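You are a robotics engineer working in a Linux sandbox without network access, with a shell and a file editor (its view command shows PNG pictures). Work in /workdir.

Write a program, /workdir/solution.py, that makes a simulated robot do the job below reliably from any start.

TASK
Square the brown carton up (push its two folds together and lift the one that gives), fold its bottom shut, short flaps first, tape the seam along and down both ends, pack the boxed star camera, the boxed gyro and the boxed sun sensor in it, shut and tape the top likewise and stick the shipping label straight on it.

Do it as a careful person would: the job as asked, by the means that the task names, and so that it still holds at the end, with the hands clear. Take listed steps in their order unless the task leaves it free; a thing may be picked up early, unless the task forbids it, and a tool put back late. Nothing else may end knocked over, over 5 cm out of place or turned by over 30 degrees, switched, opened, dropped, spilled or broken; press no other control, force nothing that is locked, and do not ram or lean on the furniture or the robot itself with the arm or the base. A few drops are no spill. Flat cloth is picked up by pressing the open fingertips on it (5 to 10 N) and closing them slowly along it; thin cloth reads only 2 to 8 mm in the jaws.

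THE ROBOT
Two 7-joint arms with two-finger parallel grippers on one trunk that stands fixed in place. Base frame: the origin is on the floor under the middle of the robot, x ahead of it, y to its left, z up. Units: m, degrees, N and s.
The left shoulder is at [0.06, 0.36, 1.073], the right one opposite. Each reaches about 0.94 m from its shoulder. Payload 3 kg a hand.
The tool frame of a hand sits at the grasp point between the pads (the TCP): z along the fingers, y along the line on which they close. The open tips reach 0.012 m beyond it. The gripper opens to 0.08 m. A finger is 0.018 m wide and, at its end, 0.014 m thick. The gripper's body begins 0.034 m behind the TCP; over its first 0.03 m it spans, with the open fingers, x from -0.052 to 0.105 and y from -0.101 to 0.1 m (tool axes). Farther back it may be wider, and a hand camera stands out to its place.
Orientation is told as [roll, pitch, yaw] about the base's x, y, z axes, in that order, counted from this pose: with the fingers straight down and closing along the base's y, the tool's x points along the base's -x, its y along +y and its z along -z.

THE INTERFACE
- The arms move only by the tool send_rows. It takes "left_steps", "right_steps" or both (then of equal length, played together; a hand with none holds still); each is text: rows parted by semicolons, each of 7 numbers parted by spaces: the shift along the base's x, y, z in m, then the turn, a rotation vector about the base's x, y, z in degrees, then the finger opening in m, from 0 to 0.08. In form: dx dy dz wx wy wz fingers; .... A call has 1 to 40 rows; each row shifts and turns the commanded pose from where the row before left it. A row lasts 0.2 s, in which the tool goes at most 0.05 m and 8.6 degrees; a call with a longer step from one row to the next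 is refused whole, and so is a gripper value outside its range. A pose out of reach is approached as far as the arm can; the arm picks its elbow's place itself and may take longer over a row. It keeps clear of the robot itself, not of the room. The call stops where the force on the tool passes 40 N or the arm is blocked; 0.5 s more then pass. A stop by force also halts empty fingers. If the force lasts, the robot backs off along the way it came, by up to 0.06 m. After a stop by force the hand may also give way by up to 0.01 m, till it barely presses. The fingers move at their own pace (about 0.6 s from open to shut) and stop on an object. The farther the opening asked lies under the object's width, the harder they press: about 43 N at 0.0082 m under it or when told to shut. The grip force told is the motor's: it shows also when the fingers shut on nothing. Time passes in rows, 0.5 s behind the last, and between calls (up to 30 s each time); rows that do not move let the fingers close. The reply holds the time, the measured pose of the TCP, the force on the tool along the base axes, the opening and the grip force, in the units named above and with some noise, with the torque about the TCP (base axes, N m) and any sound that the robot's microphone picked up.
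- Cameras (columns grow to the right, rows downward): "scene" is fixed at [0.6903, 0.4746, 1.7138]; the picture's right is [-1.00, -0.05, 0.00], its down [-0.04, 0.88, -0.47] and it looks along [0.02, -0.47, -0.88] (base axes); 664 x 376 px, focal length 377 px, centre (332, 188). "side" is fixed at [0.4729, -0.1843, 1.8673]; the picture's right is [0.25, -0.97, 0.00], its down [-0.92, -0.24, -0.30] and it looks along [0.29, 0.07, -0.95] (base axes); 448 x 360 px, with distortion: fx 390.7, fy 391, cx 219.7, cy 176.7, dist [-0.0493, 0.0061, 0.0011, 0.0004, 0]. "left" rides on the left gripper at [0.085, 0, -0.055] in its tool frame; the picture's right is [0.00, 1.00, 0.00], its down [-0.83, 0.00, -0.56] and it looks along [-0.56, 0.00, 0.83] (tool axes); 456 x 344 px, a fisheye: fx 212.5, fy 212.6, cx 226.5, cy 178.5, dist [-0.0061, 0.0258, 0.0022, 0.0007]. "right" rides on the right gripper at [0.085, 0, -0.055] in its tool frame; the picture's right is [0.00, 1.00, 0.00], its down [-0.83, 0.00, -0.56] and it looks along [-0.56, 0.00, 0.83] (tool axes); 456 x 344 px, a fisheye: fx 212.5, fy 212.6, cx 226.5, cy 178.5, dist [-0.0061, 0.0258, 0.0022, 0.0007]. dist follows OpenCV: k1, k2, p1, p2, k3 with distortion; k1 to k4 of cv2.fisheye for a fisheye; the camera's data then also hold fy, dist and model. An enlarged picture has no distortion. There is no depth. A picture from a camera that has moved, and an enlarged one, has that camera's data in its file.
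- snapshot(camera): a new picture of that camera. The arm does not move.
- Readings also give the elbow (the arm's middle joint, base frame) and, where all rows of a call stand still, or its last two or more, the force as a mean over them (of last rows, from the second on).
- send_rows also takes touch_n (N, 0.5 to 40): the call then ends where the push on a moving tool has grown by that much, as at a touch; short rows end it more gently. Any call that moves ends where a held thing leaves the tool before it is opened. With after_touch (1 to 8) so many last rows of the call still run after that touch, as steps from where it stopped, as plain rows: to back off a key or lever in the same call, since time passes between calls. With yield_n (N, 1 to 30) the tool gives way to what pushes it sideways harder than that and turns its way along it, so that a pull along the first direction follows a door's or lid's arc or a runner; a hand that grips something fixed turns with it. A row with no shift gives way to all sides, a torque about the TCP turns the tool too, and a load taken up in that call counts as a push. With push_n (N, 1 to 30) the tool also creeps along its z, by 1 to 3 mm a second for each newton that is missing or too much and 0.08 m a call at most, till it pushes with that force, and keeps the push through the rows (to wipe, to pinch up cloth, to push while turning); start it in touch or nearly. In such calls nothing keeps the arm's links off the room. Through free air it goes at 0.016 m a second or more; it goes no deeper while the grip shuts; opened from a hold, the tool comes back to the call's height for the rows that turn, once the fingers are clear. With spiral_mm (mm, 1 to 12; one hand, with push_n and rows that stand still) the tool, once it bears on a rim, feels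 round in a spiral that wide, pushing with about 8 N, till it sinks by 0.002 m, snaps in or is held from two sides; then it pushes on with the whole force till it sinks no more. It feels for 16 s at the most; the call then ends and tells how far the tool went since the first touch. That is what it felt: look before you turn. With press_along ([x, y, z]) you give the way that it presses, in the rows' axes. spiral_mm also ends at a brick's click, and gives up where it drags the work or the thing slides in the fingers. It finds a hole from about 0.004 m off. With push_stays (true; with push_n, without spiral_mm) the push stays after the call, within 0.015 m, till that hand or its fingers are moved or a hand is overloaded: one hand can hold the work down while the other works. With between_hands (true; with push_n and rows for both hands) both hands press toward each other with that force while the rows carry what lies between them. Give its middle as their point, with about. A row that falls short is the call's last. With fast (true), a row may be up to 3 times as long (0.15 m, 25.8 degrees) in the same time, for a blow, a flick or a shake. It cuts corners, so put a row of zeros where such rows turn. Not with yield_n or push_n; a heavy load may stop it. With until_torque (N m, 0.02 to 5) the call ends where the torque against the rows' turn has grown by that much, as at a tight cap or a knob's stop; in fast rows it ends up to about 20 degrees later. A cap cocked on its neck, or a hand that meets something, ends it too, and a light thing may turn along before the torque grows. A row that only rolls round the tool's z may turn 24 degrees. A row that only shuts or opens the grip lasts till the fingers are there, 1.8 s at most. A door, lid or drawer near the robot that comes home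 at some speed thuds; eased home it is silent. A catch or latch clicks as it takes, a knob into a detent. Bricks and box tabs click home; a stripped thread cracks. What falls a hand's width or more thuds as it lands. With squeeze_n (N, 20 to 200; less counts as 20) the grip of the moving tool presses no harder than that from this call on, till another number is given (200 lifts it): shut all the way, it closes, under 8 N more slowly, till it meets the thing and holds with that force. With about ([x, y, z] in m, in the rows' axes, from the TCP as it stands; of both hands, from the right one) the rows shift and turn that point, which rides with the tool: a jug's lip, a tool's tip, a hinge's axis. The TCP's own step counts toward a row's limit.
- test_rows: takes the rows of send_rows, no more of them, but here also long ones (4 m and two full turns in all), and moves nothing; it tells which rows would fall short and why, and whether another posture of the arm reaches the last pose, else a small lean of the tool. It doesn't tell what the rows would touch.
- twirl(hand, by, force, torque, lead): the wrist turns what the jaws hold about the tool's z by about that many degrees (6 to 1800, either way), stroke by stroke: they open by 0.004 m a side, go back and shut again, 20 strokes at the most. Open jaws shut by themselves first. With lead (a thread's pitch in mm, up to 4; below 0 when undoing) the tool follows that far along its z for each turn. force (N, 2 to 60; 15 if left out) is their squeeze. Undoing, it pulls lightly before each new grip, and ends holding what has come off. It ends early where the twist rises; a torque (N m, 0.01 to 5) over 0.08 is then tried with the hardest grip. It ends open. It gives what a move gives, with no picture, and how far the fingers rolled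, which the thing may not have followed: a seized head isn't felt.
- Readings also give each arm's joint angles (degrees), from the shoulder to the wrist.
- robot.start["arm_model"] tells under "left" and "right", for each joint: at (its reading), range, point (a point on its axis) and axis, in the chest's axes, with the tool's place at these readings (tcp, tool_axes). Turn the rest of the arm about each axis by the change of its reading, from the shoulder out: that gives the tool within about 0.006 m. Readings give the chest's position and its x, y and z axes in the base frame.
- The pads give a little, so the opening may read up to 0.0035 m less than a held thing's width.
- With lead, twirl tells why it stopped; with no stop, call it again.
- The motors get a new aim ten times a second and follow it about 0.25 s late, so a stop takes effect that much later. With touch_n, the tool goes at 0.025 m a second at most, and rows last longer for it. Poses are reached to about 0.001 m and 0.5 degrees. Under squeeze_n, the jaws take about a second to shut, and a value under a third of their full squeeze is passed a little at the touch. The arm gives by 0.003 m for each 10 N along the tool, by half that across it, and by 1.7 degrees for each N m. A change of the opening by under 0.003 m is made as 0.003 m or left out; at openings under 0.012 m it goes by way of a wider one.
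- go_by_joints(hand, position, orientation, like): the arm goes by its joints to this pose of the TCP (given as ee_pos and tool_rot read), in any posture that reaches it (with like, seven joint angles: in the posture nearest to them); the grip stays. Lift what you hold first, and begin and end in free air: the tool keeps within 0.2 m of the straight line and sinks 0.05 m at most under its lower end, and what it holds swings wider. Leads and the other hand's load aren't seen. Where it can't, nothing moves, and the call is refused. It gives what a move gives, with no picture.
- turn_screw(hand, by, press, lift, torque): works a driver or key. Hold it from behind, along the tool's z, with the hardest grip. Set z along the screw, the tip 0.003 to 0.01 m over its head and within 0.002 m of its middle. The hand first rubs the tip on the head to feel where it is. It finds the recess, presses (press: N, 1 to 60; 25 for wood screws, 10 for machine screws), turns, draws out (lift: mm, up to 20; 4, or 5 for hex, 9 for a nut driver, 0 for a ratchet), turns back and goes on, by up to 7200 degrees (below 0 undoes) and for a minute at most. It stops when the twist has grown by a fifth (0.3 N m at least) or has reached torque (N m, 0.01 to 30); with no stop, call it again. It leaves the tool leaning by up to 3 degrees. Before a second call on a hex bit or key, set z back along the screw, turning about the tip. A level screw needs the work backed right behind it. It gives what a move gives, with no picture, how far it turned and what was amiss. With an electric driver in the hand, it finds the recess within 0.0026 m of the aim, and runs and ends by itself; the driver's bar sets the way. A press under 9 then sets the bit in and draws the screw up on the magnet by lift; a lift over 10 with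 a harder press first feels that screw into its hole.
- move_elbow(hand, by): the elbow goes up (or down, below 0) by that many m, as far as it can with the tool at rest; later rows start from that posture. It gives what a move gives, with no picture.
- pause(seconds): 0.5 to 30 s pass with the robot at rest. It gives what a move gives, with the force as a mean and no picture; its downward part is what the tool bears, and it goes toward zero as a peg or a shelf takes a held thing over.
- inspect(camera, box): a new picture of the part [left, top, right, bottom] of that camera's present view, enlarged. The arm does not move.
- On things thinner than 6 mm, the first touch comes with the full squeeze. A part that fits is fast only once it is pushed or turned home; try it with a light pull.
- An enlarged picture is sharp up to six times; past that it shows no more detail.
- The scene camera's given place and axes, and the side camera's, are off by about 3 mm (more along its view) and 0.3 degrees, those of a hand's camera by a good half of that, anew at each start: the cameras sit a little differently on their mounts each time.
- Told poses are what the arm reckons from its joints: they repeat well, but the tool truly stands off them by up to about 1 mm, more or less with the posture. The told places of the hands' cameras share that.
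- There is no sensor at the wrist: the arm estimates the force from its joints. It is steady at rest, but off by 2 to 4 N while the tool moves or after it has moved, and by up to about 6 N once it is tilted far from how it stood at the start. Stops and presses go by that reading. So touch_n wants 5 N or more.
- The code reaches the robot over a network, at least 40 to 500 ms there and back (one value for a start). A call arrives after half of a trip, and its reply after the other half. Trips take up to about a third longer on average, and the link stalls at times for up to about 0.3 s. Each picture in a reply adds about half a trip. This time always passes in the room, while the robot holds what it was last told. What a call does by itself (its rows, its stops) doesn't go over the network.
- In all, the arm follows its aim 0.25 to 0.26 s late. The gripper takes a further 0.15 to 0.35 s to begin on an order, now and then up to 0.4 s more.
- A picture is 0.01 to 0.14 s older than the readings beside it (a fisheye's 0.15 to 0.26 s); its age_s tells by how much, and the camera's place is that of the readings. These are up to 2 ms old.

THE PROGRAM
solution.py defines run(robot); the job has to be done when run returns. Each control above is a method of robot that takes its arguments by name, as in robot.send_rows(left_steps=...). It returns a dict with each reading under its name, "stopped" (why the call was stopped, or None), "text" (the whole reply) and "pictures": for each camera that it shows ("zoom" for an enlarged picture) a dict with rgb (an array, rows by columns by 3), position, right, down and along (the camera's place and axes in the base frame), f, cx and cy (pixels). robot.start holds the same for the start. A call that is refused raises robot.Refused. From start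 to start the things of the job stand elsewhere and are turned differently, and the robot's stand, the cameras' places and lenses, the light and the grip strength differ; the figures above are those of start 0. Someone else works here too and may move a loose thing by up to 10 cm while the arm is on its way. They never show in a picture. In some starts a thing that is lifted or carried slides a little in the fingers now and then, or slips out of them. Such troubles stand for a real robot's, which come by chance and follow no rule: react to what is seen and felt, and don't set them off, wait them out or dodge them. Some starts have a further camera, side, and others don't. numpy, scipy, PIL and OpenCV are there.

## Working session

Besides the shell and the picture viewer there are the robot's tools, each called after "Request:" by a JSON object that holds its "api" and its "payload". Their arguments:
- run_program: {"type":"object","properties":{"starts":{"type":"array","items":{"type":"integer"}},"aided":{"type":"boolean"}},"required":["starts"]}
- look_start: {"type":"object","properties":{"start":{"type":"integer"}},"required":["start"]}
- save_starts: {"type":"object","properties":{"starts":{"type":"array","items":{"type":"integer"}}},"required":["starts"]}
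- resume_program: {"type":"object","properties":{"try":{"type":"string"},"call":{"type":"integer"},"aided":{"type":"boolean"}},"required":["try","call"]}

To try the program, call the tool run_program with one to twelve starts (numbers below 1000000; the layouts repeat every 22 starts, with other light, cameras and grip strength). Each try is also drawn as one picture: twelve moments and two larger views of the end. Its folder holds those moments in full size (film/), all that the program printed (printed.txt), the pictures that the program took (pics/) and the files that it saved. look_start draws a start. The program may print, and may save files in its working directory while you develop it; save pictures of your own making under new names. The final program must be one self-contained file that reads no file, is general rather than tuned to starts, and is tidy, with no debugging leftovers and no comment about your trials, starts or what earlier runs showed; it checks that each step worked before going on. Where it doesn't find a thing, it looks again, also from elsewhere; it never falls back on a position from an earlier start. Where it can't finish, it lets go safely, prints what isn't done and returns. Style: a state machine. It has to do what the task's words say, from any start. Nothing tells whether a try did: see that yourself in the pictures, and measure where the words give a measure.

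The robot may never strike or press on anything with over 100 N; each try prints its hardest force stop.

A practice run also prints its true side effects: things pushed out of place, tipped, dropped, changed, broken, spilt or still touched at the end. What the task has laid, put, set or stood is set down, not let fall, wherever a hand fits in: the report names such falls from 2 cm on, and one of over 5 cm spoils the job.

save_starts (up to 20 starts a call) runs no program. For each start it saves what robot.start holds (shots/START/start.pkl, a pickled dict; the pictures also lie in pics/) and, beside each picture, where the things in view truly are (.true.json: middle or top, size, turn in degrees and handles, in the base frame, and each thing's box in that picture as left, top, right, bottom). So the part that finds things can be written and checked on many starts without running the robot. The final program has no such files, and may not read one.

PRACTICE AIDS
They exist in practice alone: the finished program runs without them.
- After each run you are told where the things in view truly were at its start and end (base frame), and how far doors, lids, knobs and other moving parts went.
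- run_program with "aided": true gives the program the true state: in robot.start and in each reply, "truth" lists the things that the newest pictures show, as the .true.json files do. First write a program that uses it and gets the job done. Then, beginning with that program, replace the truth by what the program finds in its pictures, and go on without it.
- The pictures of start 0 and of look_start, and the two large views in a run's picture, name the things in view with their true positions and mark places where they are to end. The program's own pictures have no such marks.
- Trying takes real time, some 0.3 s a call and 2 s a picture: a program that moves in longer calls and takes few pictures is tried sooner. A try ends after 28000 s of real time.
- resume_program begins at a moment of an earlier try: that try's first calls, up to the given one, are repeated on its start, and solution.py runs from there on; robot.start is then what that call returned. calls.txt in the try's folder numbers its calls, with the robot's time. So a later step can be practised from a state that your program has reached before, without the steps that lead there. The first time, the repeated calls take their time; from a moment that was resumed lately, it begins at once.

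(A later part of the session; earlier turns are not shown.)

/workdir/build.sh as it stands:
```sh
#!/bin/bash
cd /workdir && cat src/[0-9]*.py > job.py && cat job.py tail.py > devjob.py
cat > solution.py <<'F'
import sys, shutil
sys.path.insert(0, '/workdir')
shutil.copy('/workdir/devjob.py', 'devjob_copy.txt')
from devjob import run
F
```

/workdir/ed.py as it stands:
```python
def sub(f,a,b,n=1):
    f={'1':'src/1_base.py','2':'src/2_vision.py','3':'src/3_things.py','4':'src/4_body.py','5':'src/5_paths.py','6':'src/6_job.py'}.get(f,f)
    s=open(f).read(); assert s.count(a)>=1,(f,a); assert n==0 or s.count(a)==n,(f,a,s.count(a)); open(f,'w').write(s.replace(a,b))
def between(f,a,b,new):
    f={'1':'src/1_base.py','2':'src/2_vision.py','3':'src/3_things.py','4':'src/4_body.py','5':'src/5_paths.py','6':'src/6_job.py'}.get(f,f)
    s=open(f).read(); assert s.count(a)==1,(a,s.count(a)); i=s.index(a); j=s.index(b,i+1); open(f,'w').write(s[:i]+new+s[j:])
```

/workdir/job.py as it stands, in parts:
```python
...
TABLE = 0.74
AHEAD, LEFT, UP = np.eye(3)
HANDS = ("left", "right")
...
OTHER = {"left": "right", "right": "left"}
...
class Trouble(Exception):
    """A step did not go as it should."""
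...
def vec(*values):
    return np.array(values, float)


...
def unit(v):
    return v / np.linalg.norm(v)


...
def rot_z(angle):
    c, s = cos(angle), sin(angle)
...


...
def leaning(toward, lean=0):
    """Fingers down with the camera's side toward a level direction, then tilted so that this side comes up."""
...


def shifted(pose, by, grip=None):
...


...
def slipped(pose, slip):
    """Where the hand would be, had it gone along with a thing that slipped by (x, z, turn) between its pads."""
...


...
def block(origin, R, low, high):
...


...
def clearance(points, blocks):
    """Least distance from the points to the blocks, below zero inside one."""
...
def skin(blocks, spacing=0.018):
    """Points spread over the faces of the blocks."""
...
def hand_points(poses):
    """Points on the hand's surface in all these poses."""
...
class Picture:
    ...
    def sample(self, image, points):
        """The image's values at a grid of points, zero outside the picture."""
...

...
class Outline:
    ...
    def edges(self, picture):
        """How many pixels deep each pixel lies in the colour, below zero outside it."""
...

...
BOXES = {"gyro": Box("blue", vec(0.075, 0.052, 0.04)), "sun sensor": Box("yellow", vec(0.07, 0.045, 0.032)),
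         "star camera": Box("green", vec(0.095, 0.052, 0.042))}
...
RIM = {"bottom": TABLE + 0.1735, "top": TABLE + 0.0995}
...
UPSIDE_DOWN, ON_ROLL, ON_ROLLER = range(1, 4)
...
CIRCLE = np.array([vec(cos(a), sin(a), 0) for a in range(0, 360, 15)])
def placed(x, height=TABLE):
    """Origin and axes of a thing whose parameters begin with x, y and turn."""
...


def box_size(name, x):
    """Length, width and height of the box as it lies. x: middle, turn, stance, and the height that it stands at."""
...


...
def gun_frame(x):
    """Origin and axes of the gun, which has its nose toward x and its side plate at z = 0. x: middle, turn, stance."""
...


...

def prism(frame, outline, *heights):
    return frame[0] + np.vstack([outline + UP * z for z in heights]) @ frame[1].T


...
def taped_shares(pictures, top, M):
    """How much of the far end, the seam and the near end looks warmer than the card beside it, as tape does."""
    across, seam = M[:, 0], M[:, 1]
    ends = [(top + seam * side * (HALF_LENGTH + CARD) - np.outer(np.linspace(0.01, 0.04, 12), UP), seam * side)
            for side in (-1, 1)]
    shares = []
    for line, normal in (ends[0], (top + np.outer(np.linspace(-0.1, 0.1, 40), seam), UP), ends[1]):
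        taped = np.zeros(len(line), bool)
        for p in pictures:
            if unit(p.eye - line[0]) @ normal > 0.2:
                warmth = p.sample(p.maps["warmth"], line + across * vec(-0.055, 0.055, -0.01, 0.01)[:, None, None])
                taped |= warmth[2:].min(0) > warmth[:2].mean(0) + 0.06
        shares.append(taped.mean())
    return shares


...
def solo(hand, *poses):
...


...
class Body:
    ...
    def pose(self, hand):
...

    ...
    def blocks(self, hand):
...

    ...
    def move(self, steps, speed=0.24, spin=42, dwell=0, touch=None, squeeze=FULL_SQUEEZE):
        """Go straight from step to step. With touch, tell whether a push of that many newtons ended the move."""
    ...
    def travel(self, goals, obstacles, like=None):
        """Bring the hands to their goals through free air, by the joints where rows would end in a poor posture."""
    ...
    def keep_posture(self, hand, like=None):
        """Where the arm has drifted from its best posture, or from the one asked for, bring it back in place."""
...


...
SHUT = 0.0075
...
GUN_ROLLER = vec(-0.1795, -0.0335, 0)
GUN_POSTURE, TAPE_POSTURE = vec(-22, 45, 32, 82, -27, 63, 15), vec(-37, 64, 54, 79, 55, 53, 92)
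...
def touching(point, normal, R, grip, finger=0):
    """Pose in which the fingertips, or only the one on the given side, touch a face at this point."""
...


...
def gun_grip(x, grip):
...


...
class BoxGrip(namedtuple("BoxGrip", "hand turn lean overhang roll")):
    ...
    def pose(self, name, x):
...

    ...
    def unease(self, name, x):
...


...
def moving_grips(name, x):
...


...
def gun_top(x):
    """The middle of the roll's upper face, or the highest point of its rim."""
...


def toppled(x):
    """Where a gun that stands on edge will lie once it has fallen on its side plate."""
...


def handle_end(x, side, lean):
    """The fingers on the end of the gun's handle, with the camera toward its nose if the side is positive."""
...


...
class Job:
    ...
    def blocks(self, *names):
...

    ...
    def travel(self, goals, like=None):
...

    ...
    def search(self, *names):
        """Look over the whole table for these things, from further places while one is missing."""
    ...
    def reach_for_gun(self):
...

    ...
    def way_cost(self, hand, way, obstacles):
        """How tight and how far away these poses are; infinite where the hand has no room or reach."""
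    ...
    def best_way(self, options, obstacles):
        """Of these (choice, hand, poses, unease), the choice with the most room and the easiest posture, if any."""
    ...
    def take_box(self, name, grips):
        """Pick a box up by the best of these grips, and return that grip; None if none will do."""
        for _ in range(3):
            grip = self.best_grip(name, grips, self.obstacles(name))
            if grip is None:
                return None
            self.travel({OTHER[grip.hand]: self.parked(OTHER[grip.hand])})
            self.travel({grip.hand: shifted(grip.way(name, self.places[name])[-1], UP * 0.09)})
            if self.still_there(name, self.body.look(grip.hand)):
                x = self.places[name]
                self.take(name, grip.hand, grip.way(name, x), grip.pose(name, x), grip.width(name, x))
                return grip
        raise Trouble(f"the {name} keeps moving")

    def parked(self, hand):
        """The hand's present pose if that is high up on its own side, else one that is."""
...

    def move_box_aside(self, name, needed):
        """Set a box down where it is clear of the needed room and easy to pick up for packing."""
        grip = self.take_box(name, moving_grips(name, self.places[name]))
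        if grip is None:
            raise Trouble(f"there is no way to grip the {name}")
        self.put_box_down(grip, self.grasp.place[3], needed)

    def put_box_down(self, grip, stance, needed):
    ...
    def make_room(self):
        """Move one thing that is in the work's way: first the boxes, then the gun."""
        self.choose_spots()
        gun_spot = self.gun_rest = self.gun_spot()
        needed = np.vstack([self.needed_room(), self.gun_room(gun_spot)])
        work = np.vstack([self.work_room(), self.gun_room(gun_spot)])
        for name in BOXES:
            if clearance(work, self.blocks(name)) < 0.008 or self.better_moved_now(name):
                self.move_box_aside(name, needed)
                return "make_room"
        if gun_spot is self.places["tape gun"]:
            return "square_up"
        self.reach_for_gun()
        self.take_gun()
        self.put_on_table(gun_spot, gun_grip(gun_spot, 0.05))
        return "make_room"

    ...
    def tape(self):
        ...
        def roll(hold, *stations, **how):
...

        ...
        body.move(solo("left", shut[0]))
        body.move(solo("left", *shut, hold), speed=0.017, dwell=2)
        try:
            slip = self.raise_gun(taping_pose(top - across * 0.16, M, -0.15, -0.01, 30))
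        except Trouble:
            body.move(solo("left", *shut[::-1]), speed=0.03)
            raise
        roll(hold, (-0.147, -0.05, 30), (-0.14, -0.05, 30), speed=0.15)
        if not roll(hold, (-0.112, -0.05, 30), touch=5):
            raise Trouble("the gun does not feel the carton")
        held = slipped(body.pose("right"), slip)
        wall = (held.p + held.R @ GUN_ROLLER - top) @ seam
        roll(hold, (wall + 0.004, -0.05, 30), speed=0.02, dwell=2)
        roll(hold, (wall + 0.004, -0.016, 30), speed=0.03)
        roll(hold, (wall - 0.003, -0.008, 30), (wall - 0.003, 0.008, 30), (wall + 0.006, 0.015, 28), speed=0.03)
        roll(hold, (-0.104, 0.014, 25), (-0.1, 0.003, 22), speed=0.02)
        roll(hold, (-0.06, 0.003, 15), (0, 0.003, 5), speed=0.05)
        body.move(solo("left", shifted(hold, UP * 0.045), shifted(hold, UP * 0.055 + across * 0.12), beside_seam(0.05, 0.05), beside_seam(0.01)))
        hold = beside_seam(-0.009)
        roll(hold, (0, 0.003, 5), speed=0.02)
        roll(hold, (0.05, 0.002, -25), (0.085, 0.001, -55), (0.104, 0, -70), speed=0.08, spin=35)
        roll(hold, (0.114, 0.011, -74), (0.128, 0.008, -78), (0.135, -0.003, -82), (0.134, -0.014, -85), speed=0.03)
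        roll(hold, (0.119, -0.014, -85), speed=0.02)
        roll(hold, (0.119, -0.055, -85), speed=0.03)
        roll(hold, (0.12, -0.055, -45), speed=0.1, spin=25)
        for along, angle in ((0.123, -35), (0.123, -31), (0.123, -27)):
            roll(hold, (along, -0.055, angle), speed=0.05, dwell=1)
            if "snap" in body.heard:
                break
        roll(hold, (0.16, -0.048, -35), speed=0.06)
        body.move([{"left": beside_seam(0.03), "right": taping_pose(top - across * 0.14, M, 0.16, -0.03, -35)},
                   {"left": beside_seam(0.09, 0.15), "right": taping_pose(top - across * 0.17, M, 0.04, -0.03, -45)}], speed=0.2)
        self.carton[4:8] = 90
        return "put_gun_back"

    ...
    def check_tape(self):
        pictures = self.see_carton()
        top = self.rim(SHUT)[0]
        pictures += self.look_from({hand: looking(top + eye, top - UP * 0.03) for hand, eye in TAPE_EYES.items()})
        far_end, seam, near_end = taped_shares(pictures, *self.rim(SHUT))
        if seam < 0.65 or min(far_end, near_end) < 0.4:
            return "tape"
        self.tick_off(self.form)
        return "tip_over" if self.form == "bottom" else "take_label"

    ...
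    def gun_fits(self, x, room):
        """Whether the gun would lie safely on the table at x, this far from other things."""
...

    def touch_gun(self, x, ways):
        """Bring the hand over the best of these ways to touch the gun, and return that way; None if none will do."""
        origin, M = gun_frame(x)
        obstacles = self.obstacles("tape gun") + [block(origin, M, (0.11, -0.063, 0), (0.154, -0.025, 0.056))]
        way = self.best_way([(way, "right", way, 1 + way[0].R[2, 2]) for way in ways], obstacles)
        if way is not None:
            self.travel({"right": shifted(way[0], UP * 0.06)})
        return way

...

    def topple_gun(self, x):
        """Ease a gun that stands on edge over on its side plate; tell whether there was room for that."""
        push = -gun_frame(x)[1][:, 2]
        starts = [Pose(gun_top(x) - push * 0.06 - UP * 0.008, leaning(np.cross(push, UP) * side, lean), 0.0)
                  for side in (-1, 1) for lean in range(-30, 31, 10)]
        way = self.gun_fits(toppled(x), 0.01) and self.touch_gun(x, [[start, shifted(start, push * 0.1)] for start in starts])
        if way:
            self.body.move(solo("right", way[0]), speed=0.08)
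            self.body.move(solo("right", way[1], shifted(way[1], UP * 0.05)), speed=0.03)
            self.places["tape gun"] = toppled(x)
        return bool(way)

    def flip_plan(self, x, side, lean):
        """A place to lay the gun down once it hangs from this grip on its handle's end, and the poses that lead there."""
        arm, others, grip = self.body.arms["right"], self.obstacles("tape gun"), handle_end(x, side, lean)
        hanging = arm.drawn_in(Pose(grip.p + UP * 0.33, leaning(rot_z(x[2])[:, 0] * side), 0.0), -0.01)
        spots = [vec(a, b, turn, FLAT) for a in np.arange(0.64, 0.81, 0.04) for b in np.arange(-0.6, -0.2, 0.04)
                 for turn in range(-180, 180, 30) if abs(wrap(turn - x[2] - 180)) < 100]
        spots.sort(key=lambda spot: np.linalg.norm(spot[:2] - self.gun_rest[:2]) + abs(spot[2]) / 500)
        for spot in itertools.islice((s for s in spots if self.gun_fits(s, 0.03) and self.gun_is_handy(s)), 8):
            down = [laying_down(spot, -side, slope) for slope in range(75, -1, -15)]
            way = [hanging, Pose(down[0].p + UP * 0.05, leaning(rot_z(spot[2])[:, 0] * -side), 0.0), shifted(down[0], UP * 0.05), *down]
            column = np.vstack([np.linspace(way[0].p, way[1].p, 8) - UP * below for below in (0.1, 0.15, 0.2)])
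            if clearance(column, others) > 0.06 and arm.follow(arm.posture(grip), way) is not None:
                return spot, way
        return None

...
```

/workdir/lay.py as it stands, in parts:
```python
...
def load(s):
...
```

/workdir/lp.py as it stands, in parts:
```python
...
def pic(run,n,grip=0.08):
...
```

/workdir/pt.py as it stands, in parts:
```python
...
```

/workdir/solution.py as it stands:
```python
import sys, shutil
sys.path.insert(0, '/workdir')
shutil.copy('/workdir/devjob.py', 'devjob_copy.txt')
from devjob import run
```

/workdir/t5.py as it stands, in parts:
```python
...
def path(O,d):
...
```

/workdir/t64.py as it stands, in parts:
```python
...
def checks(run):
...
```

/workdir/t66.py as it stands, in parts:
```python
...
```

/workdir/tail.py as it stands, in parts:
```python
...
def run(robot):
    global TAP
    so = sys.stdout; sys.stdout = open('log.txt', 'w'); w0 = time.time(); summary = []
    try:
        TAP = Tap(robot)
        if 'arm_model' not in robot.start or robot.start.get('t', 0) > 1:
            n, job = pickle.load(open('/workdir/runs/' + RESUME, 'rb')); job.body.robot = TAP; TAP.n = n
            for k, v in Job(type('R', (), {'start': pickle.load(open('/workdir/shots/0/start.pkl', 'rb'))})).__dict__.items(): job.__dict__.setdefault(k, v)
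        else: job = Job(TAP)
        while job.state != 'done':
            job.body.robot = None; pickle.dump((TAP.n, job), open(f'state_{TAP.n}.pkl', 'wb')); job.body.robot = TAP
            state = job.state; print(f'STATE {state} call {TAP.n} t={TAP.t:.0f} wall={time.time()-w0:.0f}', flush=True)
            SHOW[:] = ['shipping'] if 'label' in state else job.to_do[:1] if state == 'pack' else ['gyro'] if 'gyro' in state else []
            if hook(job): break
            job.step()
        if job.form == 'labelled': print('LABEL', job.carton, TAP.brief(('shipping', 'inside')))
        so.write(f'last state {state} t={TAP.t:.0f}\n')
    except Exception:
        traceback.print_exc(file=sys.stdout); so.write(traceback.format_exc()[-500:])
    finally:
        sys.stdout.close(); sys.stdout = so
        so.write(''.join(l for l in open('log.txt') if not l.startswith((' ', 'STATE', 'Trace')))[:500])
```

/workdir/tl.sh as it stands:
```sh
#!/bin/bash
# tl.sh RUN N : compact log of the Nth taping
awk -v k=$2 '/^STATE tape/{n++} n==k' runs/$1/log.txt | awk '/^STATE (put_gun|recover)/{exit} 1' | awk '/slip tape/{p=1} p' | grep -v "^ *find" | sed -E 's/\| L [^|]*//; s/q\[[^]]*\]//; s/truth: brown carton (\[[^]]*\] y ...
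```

```bash
cd /workdir; python3 - <<'E'
from ed import *
between('6','    def touch_gun(self, x, ways):','    def topple_gun(self, x):','''    def approach(self, name, hands, ways):
        """Bring a hand over the best of these ways to touch a thing; return the hand and the way, or None."""
        obstacles = self.obstacles(name) + ([] if name in BOXES else gun_blade(self.places[name]))
        choice = self.best_way([((hand, way), hand, way, 1 + way[0].R[2, 2]) for hand in hands for way in ways], obstacles)
        if choice:
            hand, way = choice
            self.travel({OTHER[hand]: self.parked(OTHER[hand])})
            self.travel({hand: shifted(way[0], UP * 0.06)})
        return choice

    def draw(self, name, hands, top, radius, is_good):
        """Press the fingertips on a thing, within the radius of its top's middle, and draw it to the nearest good place."""
        body, x, others = self.body, self.places[name], self.obstacles(name)
        points = skin(self.blocks(name), 0.04)
        room = min(clearance(points, others), 0.015) - 0.005
        shifts = [vec(a, b, 0) for a, b in itertools.product(np.arange(-0.36, 0.37, 0.03), repeat=2) if np.hypot(a, b) > 0.04]
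        for shift in sorted(shifts, key=np.linalg.norm):
            there = np.r_[x[:3] + shift, x[3:]]
            if all(clearance(points + shift * share, others) > room for share in np.linspace(1, 0.1, 10)) and is_good(there):
                break
        else:
            raise Trouble(f"there is no room to draw the {name} nearer")
        presses = [touching(top - toward * near * np.sign(lean), UP, leaning(toward, lean), 0.015)
                   for toward in CIRCLE[::2] for lean in range(-40, 71, 10) for near in (0, radius)]
        choice = self.approach(name, hands, [[press, shifted(press, shift)] for press in presses])
        if choice is None:
            raise Trouble(f"the {name} is out of reach")
        hand, (press, _) = choice
        body.move(solo(hand, shifted(press, UP * 0.025)), speed=0.1)
        if body.move(solo(hand, shifted(press, UP * -0.015)), touch=8):
            pressed = shifted(body.aim[hand], UP * -0.002)
            body.move(solo(hand, pressed, shifted(pressed, shift)), speed=0.06)
        body.move(solo(hand, shifted(body.aim[hand], UP * 0.07)), speed=0.12)
        self.places[name] = there

    def draw_box(self, name):
        x, others = self.places[name], self.obstacles(name)
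        grips = [grip for grip in moving_grips(name, x) if grip.unease(name, x) < 1.1]

        def is_good(there):
            return (there[0] > 0.58 and 0.05 - self.edges["right"] < there[1] < self.edges["left"] - 0.05
                    and any(self.way_cost(grip.hand, grip.way(name, there), others) < 1 for grip in grips))

        self.draw(name, HANDS, placed(x, TABLE + box_size(name, x)[2])[0], 0.01, is_good)

    def draw_gun(self, x):
        def is_good(there):
            lying = toppled(there) if x[3] >= ON_ROLL else there
            hold, overreach = (handle_end(lying, 1, 0), 0.02) if x[3] == UPSIDE_DOWN else (gun_grip(lying, 0.05), -0.02)
            return (self.body.arms["right"].overreach(hold) < overreach and self.gun_fits(there, 0.03)
                    and self.gun_fits(lying, 0.03) and clearance(hand_points([hold]), self.obstacles("tape gun")) > 0.02)

        self.draw("tape gun", ["right"], gun_top(x), 0.035 * (x[3] < ON_ROLL), is_good)

''')
between('6','        way = self.gun_fits(toppled(x), 0.01)','    def flip_plan','''        ways = [[start, shifted(start, push * 0.1)] for start in starts]
        choice = self.gun_fits(toppled(x), 0.01) and self.approach("tape gun", ["right"], ways)
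        if choice:
            hand, (start, end) = choice
            self.body.move(solo(hand, start), speed=0.08)
            self.body.move(solo(hand, end, shifted(end, UP * 0.05)), speed=0.03)
            self.places["tape gun"] = toppled(x)
        return bool(choice)

''')
sub('6','''        if grip is None:
            raise Trouble(f"there is no way to grip the {name}")
        self.put_box_down(grip, self.grasp.place[3], needed)''','''        if grip is None:
            return self.draw_box(name)
        self.put_box_down(grip, self.grasp.place[3], needed)''')
sub('6','''"""Set a box down where it is clear of the needed room and easy to pick up for packing."""''','''"""Set a box down where it is clear of the needed room and easy to pick up; draw it nearer if it cannot be gripped."""''')
sub('3','def prism(frame','''def gun_blade(x):
    return [block(*gun_frame(x), (0.11, -0.063, 0), (0.154, -0.025, 0.056))]


def prism(frame''')
sub('6','''        roll(hold, (wall + 0.004, -0.05, 30), speed=0.02, dwell=2)
        roll(hold, (wall + 0.004, -0.016, 30), speed=0.03)''','''        roll(hold, (wall + 0.007, -0.05, 30), speed=0.02, dwell=2)
        roll(hold, (wall + 0.007, -0.016, 30), speed=0.03)''')
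sub('6','''        for along, angle in ((0.123, -35), (0.123, -31), (0.123, -27)):
            roll(hold, (along, -0.055, angle), speed=0.05, dwell=1)''','''        for angle in range(-35, -18, 4):
            roll(hold, (0.123, -0.055, angle), speed=0.05, dwell=1)''')
between('3','                warmth = p.sample(p.maps["warmth"]','        shares.append','''                beside, one_half, other_half = (p.sample(p.maps["warmth"], line + across * offsets[:, None, None]).mean(0)
                                                for offsets in (np.r_[-0.056:-0.04:0.003, 0.041:0.057:0.003],
                                                                np.r_[-0.012:0:0.002], np.r_[0.002:0.014:0.002]))
                taped |= np.minimum(one_half, other_half) > beside + 0.03
''')
E
./build.sh; cat > t67.py <<'E'
from t64 import *
import os
for run in sorted(glob.glob('runs/05[3-9]_start*')):
    if not os.path.exists(run+'/log.txt'): continue
    run=run[5:]; out=[]
    for calls,form,x,l in checks(run)[:3]:
        P=[pic(run,c) for c in calls]
        out.append(form[0]+str(np.round(taped_shares(P,*placed(x,RIM[form]+SHUT)),2).tolist()))
    if out: print(run,*out)
E
python3 t67.py
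```

```text
053_start11 b[1.0, 1.0, 1.0] t[1.0, 1.0, 1.0]
053_start3 b[1.0, 1.0, 1.0] t[1.0, 1.0, 1.0]
054_start19 b[1.0, 1.0, 1.0] t[1.0, 1.0, 0.58] t[1.0, 1.0, 1.0]
054_start20 b[1.0, 1.0, 1.0] t[1.0, 1.0, 1.0]
054_start5 b[1.0, 1.0, 1.0] t[1.0, 1.0, 1.0]
054_start7 b[1.0, 1.0, 0.58] t[1.0, 1.0, 1.0]
054_start8 b[1.0, 1.0, 1.0] t[1.0, 1.0, 1.0]
054_start9 b[1.0, 1.0, 1.0] t[0.0, 1.0, 1.0] t[1.0, 1.0, 1.0]
055_start8 b[1.0, 1.0, 1.0]
056_start1 b[1.0, 1.0, 1.0] t[1.0, 1.0, 1.0] t[1.0, 1.0, 1.0]
056_start10 b[1.0, 1.0, 1.0] t[1.0, 1.0, 1.0]
056_start12 b[1.0, 1.0, 1.0] t[1.0, 1.0, 1.0]
056_start13 b[1.0, 1.0, 1.0] t[1.0, 1.0, 1.0]
056_start17 b[0.0, 1.0, 1.0] b[0.0, 1.0, 1.0] b[0.0, 1.0, 1.0]
056_start21 b[1.0, 1.0, 1.0] t[1.0, 1.0, 1.0]
056_start4 b[1.0, 1.0, 1.0] t[1.0, 1.0, 1.0]
056_start6 b[1.0, 1.0, 1.0]
```

```bash
cd /workdir; python3 t66.py 054_start19:1 054_start7:0; ./tl.sh 054_start19 2 | tail -12; ./tl.sh 054_start7 1 | tail -12
```

```text
309 F[-3 -1 6] g0.0224 rip, rip, rip c [0.625, -0.102, 0.792] y160.0 r [0.0004 0.1035 0.0035] 
310 F[-2 -1 1] g0.0218 c [0.625, -0.102, 0.792] y160.0 r [-0.0002 0.1348 -0.0158] 
311 F[-6 0 0] g0.0218 c [0.625, -0.102, 0.792] y160.0 r [-0.0008 0.12 -0.0163] 
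312 F[-4 -1 1] g0.0218 c [0.625, -0.102, 0.792] y160.0 r [-0.0005 0.1197 -0.0569] 
313 F[-4 -1 -1] g0.022 snap, rip c [0.626, -0.102, 0.792] y160.0 r [-0.0013 0.1214 -0.0555] 
314 F[-6 -2 -2] g0.022 c [0.626, -0.102, 0.792] y160.0 r [-0.0016 0.1249 -0.0549] 
315 F[-4 -1 0] g0.022 c [0.626, -0.102, 0.792] y160.0 r [-0.0021 0.1253 -0.0547] 
316 F[-8 0 1] g0.022 snap c [0.626, -0.102, 0.792] y160.0 r [-0.0004 0.1273 -0.0543] 
317 F[-4 -2 0] g0.022 c [0.626, -0.102, 0.793] y160.0 r [-0.0013 0.1622 -0.0485] 
318 F[-6 -2 -1] g0.022 c [0.626, -0.102, 0.792] y160.0 r [-0.0009 0.1616 0.0993] 
319 F[-4 0 1] g0.0218 c [0.626, -0.102, 0.792] y160.0 r [-0.2015 0.0616 0.1 ] 

106 F[-1 0 2] g0.0221 c [0.617, -0.091, 0.866] y-24.0 r [0.0023 0.0078 0.0056] 
107 F[-3 -1 2] g0.0226 rip, rip, rip, rip c [0.617, -0.091, 0.866] y-24.0 r [0.0024 0.1062 0.0011] 
108 F[-2 -1 -4] g0.0221 c [0.617, -0.091, 0.866] y-24.0 r [ 0.0022 0.1358 -0.0177] 
109 F[-4 0 -6] g0.0221 rip c [0.618, -0.091, 0.866] y-24.0 r [ 0.0019 0.1217 -0.0172] 
110 F[-4 0 -4] g0.0221 c [0.618, -0.091, 0.866] y-24.0 r [ 0.0017 0.1215 -0.0601] 
111 F[-2 -1 -5] g0.0226 c [0.619, -0.092, 0.866] y-23.0 r [ 0.0013 0.1237 -0.0572] 
112 F[-3 -1 -4] g0.0224 c [0.619, -0.091, 0.866] y-23.0 r [ 0.0017 0.1254 -0.0563] 
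113 F[-2 -1 -5] g0.0224 snap c [0.619, -0.091, 0.866] y-23.0 r [ 0.0014 0.1266 -0.0561] 
114 F[-1 -1 -5] g0.0224 c [0.619, -0.091, 0.866] y-23.0 r [ 0.0019 0.1638 -0.0503] 
115 F[-2 -1 -5] g0.0222 c [0.619, -0.091, 0.866] y-23.0 r [0.0019 0.1635 0.0975] 
116 F[-2 0 -5] g0.0222 c [0.619, -0.091, 0.866] y-23.0 r [-0.1974 0.0641 0.098 ] 
```

View /workdir/v/a.png

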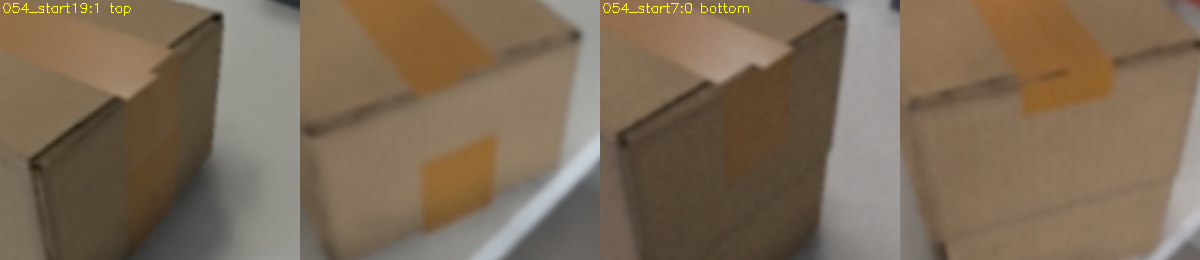

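```bash
cd /workdir; cat > t68.py <<'E'
from t64 import *
import os
for run in sorted(glob.glob('runs/05[3-9]_start*')):
    if not os.path.exists(run+'/log.txt'): continue
    log=open(run+'/log.txt').read()
    for seg in re.findall(r'STATE tape .*?STATE ',log,re.S)[:2]:
        rows=[]
        for c in re.split(r'\n \[',seg):
            m=re.search(r'roller \[([^\]]*)\]',c); f=re.search(r'\| R \[[^\]]*\] F\[([^\]]*)\]',c)
            if m and f: rows.append((np.array(m[1].split(),float),np.array(f[1].split(),float),'as much as' in c))
        k=[i for i,r in enumerate(rows) if r[2]]
        if not k or len(rows)<k[0]+12: continue
        k=k[0]; seam=rot_z(71)[:,1]; F=lambda i,j: round(float((rows[i][1]-rows[j][1])@seam))
        n=[i for i,r in enumerate(rows) if r[0][1]>0.13][0]
        print(run[5:],'far',[round(rows[i][0][1]*1000,1) for i in (k,k+1,k+2)],F(k+1,k-1),F(k+2,k-1),'near',[round(rows[i][0][1]*1000,1) for i in (n+1,n+2)],F(n+1,n),F(n+2,n))
E
python3 t68.py | sed 's/np.float64//g'; cat > t69.py <<'E'
from t64 import *
for run,i in (('054_start19',1),('054_start7',0),('056_start4',1)):
    calls,form,x,l=checks(run)[i]; top,M=placed(x,RIM[form]+SHUT); across,seam=M[:,0],M[:,1]
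    line=top+seam*0.1135-np.outer(np.linspace(0.01,0.04,12),UP)
    for c in calls:
        p=pic(run,c); d=unit(p.eye-line[0])@seam
        if d>0.2:
            W=[p.sample(p.maps["warmth"], line + across * o[:, None, None]).mean(0) for o in (np.r_[-0.056:-0.04:0.003],np.r_[0.041:0.057:0.003],np.r_[-0.012:0:0.002],np.r_[0.002:0.014:0.002])]
            print(run,c,round(d,2),((np.minimum(W[2],W[3])-(W[0]+W[1])/2)*100).round().astype(int), ((W[0]-W[1])*100).round().astype(int))
E
python3 t69.py
```

```text
053_start11 far [(-124.2), (-123.6), (-123.3)] -4 -4 near [(123.2), (123.2)] 7 7
053_start11 far [(-124.6), (-124.4), (-124.0)] -5 -5 near [(123.3), (122.8)] 7 7
053_start3 far [(-120.9), (-120.5), (-120.0)] -5 -2 near [(122.6), (122.4)] 4 3
054_start19 far [(-124.0), (-123.3), (-123.1)] -4 -3 near [(122.7), (122.4)] 7 4
054_start19 far [(-127.2), (-126.9), (-126.2)] -5 -5 near [(120.0), (119.7)] 4 2
054_start20 far [(-125.8), (-123.7), (-122.8)] -3 -4 near [(125.6), (125.4)] 8 6
054_start20 far [(-125.5), (-125.3), (-124.8)] -4 -5 near [(125.1), (124.8)] 7 6
054_start5 far [(-120.5), (-120.4), (-120.0)] -5 -4 near [(123.5), (123.1)] 6 7
054_start5 far [(-121.2), (-120.8), (-120.6)] -5 -5 near [(122.7), (122.8)] 9 9
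054_start7 far [(-118.2), (-115.6), (-113.7)] -3 -3 near [(121.7), (121.5)] 2 2
054_start7 far [(-118.4), (-115.2), (-114.5)] -4 -5 near [(122.4), (122.1)] 4 3
054_start8 far [(-124.9), (-124.7), (-124.6)] -5 -5 near [(122.6), (122.1)] 6 3
054_start8 far [(-127.0), (-126.9), (-126.7)] -5 -5 near [(121.2), (120.6)] 5 4
054_start9 far [(-126.2), (-125.2), (-124.4)] -3 -2 near [(122.8), (122.7)] 7 4
054_start9 far [(-124.9), (-124.7), (-124.0)] -3 -3 near [(125.0), (124.9)] 11 10
055_start8 far [(-124.7), (-124.7), (-122.8)] -4 -6 near [(123.6), (123.3)] 4 2
056_start1 far [(-126.9), (-126.7), (-126.4)] -4 -6 near [(121.4), (121.4)] 4 5
056_start1 far [(-123.7), (-123.0), (-122.4)] -5 -7 near [(124.8), (124.1)] 8 8
056_start10 far [(-122.8), (-122.0), (-122.2)] -5 -3 near [(124.0), (123.5)] 6 5
056_start10 far [(-123.6), (-123.8), (-123.3)] -4 -4 near [(123.8), (123.4)] 9 6
056_start12 far [(-126.3), (-126.1), (-125.0)] -5 -4 near [(124.1), (124.1)] 9 9
056_start12 far [(-127.2), (-126.3), (-126.4)] -3 -3 near [(122.8), (122.7)] 11 9
056_start13 far [(-123.4), (-122.8), (-122.7)] -6 -4 near [(122.9), (122.9)] 5 6
056_start13 far [(-121.5), (-121.1), (-120.6)] -5 -4 near [(124.5), (124.7)] 9 7
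056_start17 far [(-124.8), (-123.8), (-122.4)] -4 -4 near [(123.1), (122.8)] 3 4
056_start17 far [(-128.4), (-127.5), (-126.9)] -4 -4 near [(121.6), (121.0)] -1 -2
056_start21 far [(-123.4), (-122.5), (-121.9)] -4 -4 near [(123.5), (123.1)] 7 5
056_start21 far [(-125.0), (-124.9), (-123.8)] -4 -4 near [(123.1), (123.1)] 7 5
056_start4 far [(-124.6), (-124.4), (-124.3)] -5 -3 near [(122.8), (122.4)] 9 7
056_start4 far [(-123.4), (-123.0), (-122.0)] -6 -2 near [(125.4), (125.0)] 10 9
056_start6 far [(-125.4), (-124.8), (-124.2)] -3 -3 near [(124.1), (123.7)] 10 7
054_start19 334 0.25 [11 11 10  9  6  4  3  2  2  2  3  3] [-7 -6 -6 -5 -4 -4 -3 -3 -3 -3 -3 -3]
054_start19 337 0.69 [ 1 -1 -1 -1 -1 -1 -1 -1  0  0  0 -1] [-6 -3 -2 -2 -2 -2 -2 -2 -2 -2 -1 -1]
054_start7 129 0.35 [29 29 27 22 17 11  6  3  1  0  0  0] [ 0  0 -1 -1 -2 -2 -2 -2 -2 -2 -2 -2]
054_start7 132 0.74 [35 36 36 33 21  7  0 -1 -1  0 -1 -1] [-1 -1 -2 -1 -2 -2 -1 -1 -1 -1 -1 -2]
056_start4 295 0.24 [29 29 25 21 18 16 15 14 14 13 13 12] [-7 -7 -7 -6 -6 -6 -6 -5 -5 -4 -4 -4]
056_start4 298 0.69 [35 36 36 34 35 35 35 35 34 35 36 35] [-3 -1 -1 -1 -2 -1 -1  0 -1 -1 -1 -2]
```

```bash
cd /workdir; python3 - <<'E'
from ed import *
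between('6','''        if not roll(hold, (-0.112, -0.05, 30), touch=5):''','''        roll(hold, (wall + 0.007, -0.05, 30), speed=0.02''','''        wall = feel_wall(hold, (-0.11, -0.05, 30), 5)
''')
sub('6','''        self.reach_for_gun()
        body.keep_posture("right", GUN_POSTURE)''','''        def feel_wall(hold, station, touch):
            if not roll(hold, station, touch=touch):
                raise Trouble("the tape gun does not feel the carton")
            held = slipped(body.pose("right"), slip)
            return (held.p + held.R @ GUN_ROLLER - top) @ seam

        self.reach_for_gun()
        body.keep_posture("right", GUN_POSTURE)''')
between('6','''        roll(hold, (0.119, -0.014, -85), speed=0.02)''','''            if "snap" in body.heard''','''        wall = min(feel_wall(hold, (0.1, -0.014, -85), 6), 0.124)
        roll(hold, (wall - 0.006, -0.014, -85), speed=0.02, dwell=1)
        roll(hold, (wall - 0.006, -0.055, -85), speed=0.03)
        roll(hold, (wall - 0.004, -0.055, -45), speed=0.1, spin=25)
        for angle in range(-35, -18, 4):
            roll(hold, (wall - 0.001, -0.055, angle), speed=0.05, dwell=1)
''')
sub('6','min(far_end, near_end) < 0.4','min(far_end, near_end) < 0.8')
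sub('3','''        for p in pictures:
            if unit(p.eye - line[0]) @ normal > 0.2:''','''        facing = [unit(p.eye - line[0]) @ normal for p in pictures]
        for p, how_much in zip(pictures, facing):
            if how_much > 0.7 * max(facing):''')
E
./build.sh; python3 t67.py; grep -n "STATE" runs/056_start17/log.txt | head -16 | tail -6;  grep -n "STATE" runs/056_start4/log.txt | grep -i "tape"; grep -n "STATE" runs/056_start6/log.txt | grep -i "pack"|head -3; grep -n "STATE tape" runs/054_start{7,19}/log.txt
```

```text
053_start11 b[1.0, 1.0, 1.0] t[1.0, 1.0, 1.0]
053_start3 b[1.0, 1.0, 1.0] t[1.0, 1.0, 1.0]
054_start19 b[1.0, 1.0, 1.0] t[1.0, 1.0, 0.0] t[1.0, 1.0, 1.0]
054_start20 b[1.0, 1.0, 1.0] t[1.0, 1.0, 1.0]
054_start5 b[1.0, 1.0, 1.0] t[1.0, 1.0, 1.0]
054_start7 b[1.0, 1.0, 0.5] t[1.0, 1.0, 0.58]
054_start8 b[1.0, 1.0, 1.0] t[1.0, 1.0, 1.0]
054_start9 b[1.0, 1.0, 1.0] t[0.0, 1.0, 1.0] t[1.0, 1.0, 1.0]
055_start8 b[1.0, 1.0, 1.0]
056_start1 b[1.0, 1.0, 1.0] t[1.0, 1.0, 1.0] t[1.0, 1.0, 1.0]
056_start10 b[1.0, 1.0, 1.0] t[1.0, 1.0, 1.0]
056_start12 b[1.0, 1.0, 1.0] t[1.0, 1.0, 1.0]
056_start13 b[1.0, 1.0, 1.0] t[1.0, 1.0, 1.0]
056_start17 b[0.0, 1.0, 1.0] b[0.0, 1.0, 1.0] b[0.0, 1.0, 1.0]
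056_start21 b[1.0, 1.0, 1.0] t[1.0, 1.0, 1.0]
056_start4 b[1.0, 1.0, 1.0] t[1.0, 1.0, 1.0]
056_start6 b[1.0, 1.0, 1.0]
139:STATE fold_long_flaps call 74 t=161 wall=238
153:STATE tape call 82 t=180 wall=267
223:STATE put_gun_back call 115 t=257 wall=409
235:STATE check_tape call 121 t=269 wall=427
247:STATE tape call 130 t=281 wall=446
313:STATE put_gun_back call 162 t=356 wall=549
153:STATE tape call 81 t=183 wall=260
234:STATE check_tape call 119 t=281 wall=436
470:STATE tape call 253 t=574 wall=790
550:STATE check_tape call 290 t=668 wall=929
314:STATE turn_for_packing call 162 t=318 wall=488
331:STATE pack call 172 t=338 wall=508
376:STATE pack call 197 t=384 wall=552
runs/054_start7/log.txt:154:STATE tape call 82 t=172 wall=378
runs/054_start7/log.txt:472:STATE tape call 258 t=532 wall=1063
runs/054_start19/log.txt:198:STATE tape call 106 t=226 wall=453
runs/054_start19/log.txt:520:STATE tape call 284 t=621 wall=1154
runs/054_start19/log.txt:620:STATE tape call 338 t=741 wall=1405
```

```bash
cd /workdir; python3 - <<'E'
s=open('tail.py').read()
s=s.replace("n, job = pickle.load(open('/workdir/runs/' + RESUME, 'rb')); job.body.robot","n, job = min((pickle.load(open('/workdir/runs/' + r, 'rb')) for r in RESUME), key=lambda nj: abs(nj[1].body.readings['t'] - robot.start['t'])); job.body.robot")
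open('tail.py','w').write(s)
E
cat > cfg.py <<'E'
RESUME=['056_start17/state_82.pkl','056_start6/state_197.pkl','056_start4/state_253.pkl']
WATCH=('square_up','tip_over','fold_','spread','drag','tape','label','pack','push_gyro','set_down','take','_gun','tumble','draw')
def hook(job): return job.state in('tip_over','take_label') or job.to_do[0]=='star camera' or (job.state=='tape' and job.visits['tape',job.form,len(job.to_do)]>1)
E
./build.sh; python3 mock.py 3 | tail -1
```

```text
3 last finish y 0.02 0.0 0.02 t 684 cpu 7 star:r0 (0.66 -0.44 225) tape:r0 (0.80 -0.32 0) tape:r0 (0.80 -0.32 0) gyro:l28 sun :l28 star:r12 tape:r0 (0.81 -0.23 2) {'take_label': 2}
```

Request:
{"api": "resume_program", "payload": {"try": "056_start17", "call": 82, "aided": true}}

```text
start 17: the program ran to its end; ended at 342 s after 82 calls; force stops 0; side effects: none; picture: runs/057_start17/film.png
truly, at the start (base frame, m): brown carton middle [0.688, -0.114, 0.742], turned -107.0 degrees; boxed star camera middle [0.639, -0.566, 0.761], turned 137.0 degrees; brown carton inside top [0.645, -0.1, 0.818], turned -107.0 degrees; boxed gyro middle [0.923, -0.138, 0.76], turned 120.0 degrees; boxed sun sensor middle [0.75, 0.145, 0.756], turned -110.0 degrees; shipping label middle [0.907, 0.2, 0.815], turned -102.0 degrees; brown carton back bottom flap middle [0.559, -0.231, 0.751], turned to 0.0 degrees (shut 90.0, open 0.0); brown carton right bottom flap middle [0.552, -0.265, 0.744], turned to -0.0 degrees (shut 90.0, open 0.0); brown carton left bottom flap middle [0.617, -0.055, 0.748], turned to 0.0 degrees (shut 90.0, open 0.0); brown carton front bottom flap middle [0.603, -0.087, 0.742], turned to 0.0 degrees (shut 90.0, open 0.0); brown carton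 right wall middle [0.633, -0.291, 0.744], turned to 2.0 degrees (shut 90.0, open 0.0); brown carton back wall middle [0.643, -0.257, 0.751], turned to 178.0 degrees (shut 90.0, open 0.0); brown carton left wall middle [0.698, -0.08, 0.748], turned to 2.0 degrees (shut 90.0, open 0.0); brown carton left top flap middle [0.779, -0.105, 0.748], turned to 0.0 degrees (shut 90.0, open 0.0); brown carton back top flap middle [0.728, -0.283, 0.751], turned to 0.0 degrees (shut 90.0, open 0.0); brown carton front top flap middle [0.773, -0.14, 0.742], turned to 0.0 degrees (shut 90.0, open 0.0)
truly, at the end (base frame, m): brown carton middle [0.605, -0.084, 0.866], turned -19.0 degrees; boxed star camera middle [0.639, -0.566, 0.761], turned 137.0 degrees; brown carton inside top [0.631, -0.012, 0.911], turned -19.0 degrees; boxed gyro middle [0.58, -0.45, 0.76], turned 45.0 degrees; boxed sun sensor middle [0.741, 0.356, 0.756], turned -90.0 degrees; shipping label middle [0.907, 0.2, 0.815], turned -102.0 degrees; brown carton front bottom flap middle [0.618, -0.048, 0.917], turned to 90.2 degrees (shut 90.0, open 0.0); brown carton right bottom flap middle [0.704, -0.036, 0.912], turned to 92.4 degrees (shut 90.0, open 0.0); brown carton back bottom flap middle [0.65, 0.023, 0.917], turned to 90.3 degrees (shut 90.0, open 0.0); brown carton back wall middle [0.662, 0.059, 0.866], turned to 92.6 degrees (shut 90.0, open 0.0); brown carton left bottom flap middle [0.564, 0.011, 0.913], turned to 90.8 degrees (shut 90.0, open 0.0); brown carton front top flap middle [0.605, -0.083, 0.778], turned to 1.2 degrees (shut 90.0, open 0.0); brown carton left wall middle [0.528, 0.025, 0.866], turned to 87.4 degrees (shut 90.0, open 0.0); brown carton right top flap middle [0.739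, -0.05, 0.782], turned to -0.0 degrees (shut 90.0, open 0.0); brown carton back top flap middle [0.662, 0.058, 0.778], turned to 1.0 degrees (shut 90.0, open 0.0); label feeder middle [0.933, 0.195, 0.777], turned -102.0 degrees
truly, parts that move: brown carton back bottom flap turns from 90 (shut) to 0 (open) degrees: 0 at the start, 0 to 90.4 on the way, 90.3 at the end; brown carton right bottom flap turns from 90 (shut) to 0 (open) degrees: -0 at the start, -0 to 158.1 on the way, 92.4 at the end; brown carton left bottom flap turns from 90 (shut) to 0 (open) degrees: 0 at the start, 0 to 155.7 on the way, 90.8 at the end; brown carton front bottom flap turns from 90 (shut) to 0 (open) degrees: 0 at the start, -1.3 to 90.3 on the way, 90.2 at the end; brown carton right wall turns from 90 (shut) to 0 (open) degrees: 2 at the start, 2 to 133.4 on the way, 87.4 at the end; brown carton back wall turns from 90 (shut) to 0 (open) degrees: 178 at the start, 46.6 to 178 on the way, 92.6 at the end; brown carton left wall turns from 90 (shut) to 0 (open) degrees: 2 at the start, 2 to 133.4 on the way, 87.4 at the end; brown carton left top flap turns from 90 (shut) to 0 (open) degrees: 0 at the start, 0 to 0 on the way, 0 at the end
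last state tape t=342
tape: the tape gun does not feel the carton
```

Request:
{"api": "resume_program", "payload": {"try": "056_start6", "call": 197, "aided": true}}

```text
start 6: the program ran to its end; ended at 490 s after 85 calls; force stops 0; side effects: none; picture: runs/058_start6/film.png
truly, at the start (base frame, m): brown carton middle [0.737, 0.115, 0.742], turned -90.0 degrees; boxed star camera middle [0.68, -0.398, 0.761], turned 142.0 degrees; brown carton inside top [0.692, 0.115, 0.818], turned -90.0 degrees; boxed gyro middle [0.656, 0.356, 0.76], turned -163.0 degrees; boxed sun sensor middle [0.916, 0.161, 0.756], turned 80.0 degrees; shipping label middle [0.792, 0.43, 0.815], turned -90.0 degrees; label feeder middle [0.818, 0.43, 0.777], turned -90.0 degrees; brown carton right bottom flap middle [0.652, -0.07, 0.744], turned to -0.0 degrees (shut 90.0, open 0.0); brown carton left bottom flap middle [0.652, 0.15, 0.748], turned to 0.0 degrees (shut 90.0, open 0.0); brown carton back bottom flap middle [0.648, -0.035, 0.751], turned to 0.0 degrees (shut 90.0, open 0.0); red tape gun middle [0.751, -0.248, 0.769], turned 5.0 degrees; brown carton right wall middle [0.737, -0.07, 0.744], turned to 2.0 degrees (shut 90.0, open 0.0); brown carton back wall middle [0.737, -0.035, 0.751], turned to 178.0 degrees (shut 90.0, open 0.0); brown carton left wall middle [0.737, 0.15, 0.748], turned to 2.0 degrees (shut 90.0, open 0.0); brown carton front bottom flap middle [0.648, 0.115, 0.742], turned to 0.0 degrees (shut 90.0, open 0.0); brown carton back top flap middle [0.826, -0.035, 0.751], turned to 0.0 degrees (shut 90.0, open 0.0)
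truly, at the end (base frame, m): brown carton middle [0.546, -0.001, 0.792], turned 88.0 degrees; boxed star camera middle [0.68, -0.398, 0.761], turned 142.0 degrees; brown carton inside top [0.623, -0.004, 0.748], turned 88.0 degrees; boxed gyro middle [0.66, -0.003, 0.764], turned 178.0 degrees; boxed sun sensor middle [0.946, 0.085, 0.756], turned 80.0 degrees; shipping label middle [0.792, 0.43, 0.815], turned -90.0 degrees; brown carton left top flap middle [0.618, -0.113, 0.877], turned to 0.0 degrees (shut 90.0, open 0.0); brown carton right top flap middle [0.627, 0.11, 0.877], turned to 1.4 degrees (shut 90.0, open 0.0); label feeder middle [0.818, 0.43, 0.777], turned -90.0 degrees; red tape gun middle [0.802, -0.457, 0.769], turned 0.0 degrees; brown carton left wall middle [0.618, -0.113, 0.792], turned to 87.4 degrees (shut 90.0, open 0.0); brown carton right wall middle [0.627, 0.111, 0.792], turned to 87.4 degrees (shut 90.0, open 0.0)
truly, parts that move: brown carton right bottom flap turns from 90 (shut) to 0 (open) degrees: -0 at the start, -0 to 159.1 on the way, 89.9 at the end; brown carton left bottom flap turns from 90 (shut) to 0 (open) degrees: 0 at the start, 0 to 154.3 on the way, 89.9 at the end; brown carton back bottom flap turns from 90 (shut) to 0 (open) degrees: 0 at the start, 0 to 90.4 on the way, 90.1 at the end; brown carton right wall turns from 90 (shut) to 0 (open) degrees: 2 at the start, 2 to 133.3 on the way, 87.4 at the end; brown carton back wall turns from 90 (shut) to 0 (open) degrees: 178 at the start, 46.7 to 178 on the way, 92.6 at the end; brown carton left wall turns from 90 (shut) to 0 (open) degrees: 2 at the start, 2 to 133.3 on the way, 87.4 at the end; brown carton front bottom flap turns from 90 (shut) to 0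 (open) degrees: 0 at the start, -1.4 to 90.3 on the way, 90.2 at the end; brown carton back top flap turns from 90 (shut) to 0 (open) degrees: 0 at the start, -63.4 to 2 on the way, -34.2 at the end
last state pack t=490
pack: the sun sensor is out of reach
pack: the sun sensor is out of reach
pack: the sun sensor is out of reach
pack: the sun sensor is out of reach
pack: the sun sensor is out of reach
pack: the sun sensor is out of reach
pack: the sun sensor is out of reach
Not done: sun sensor, star camera, top, label
```

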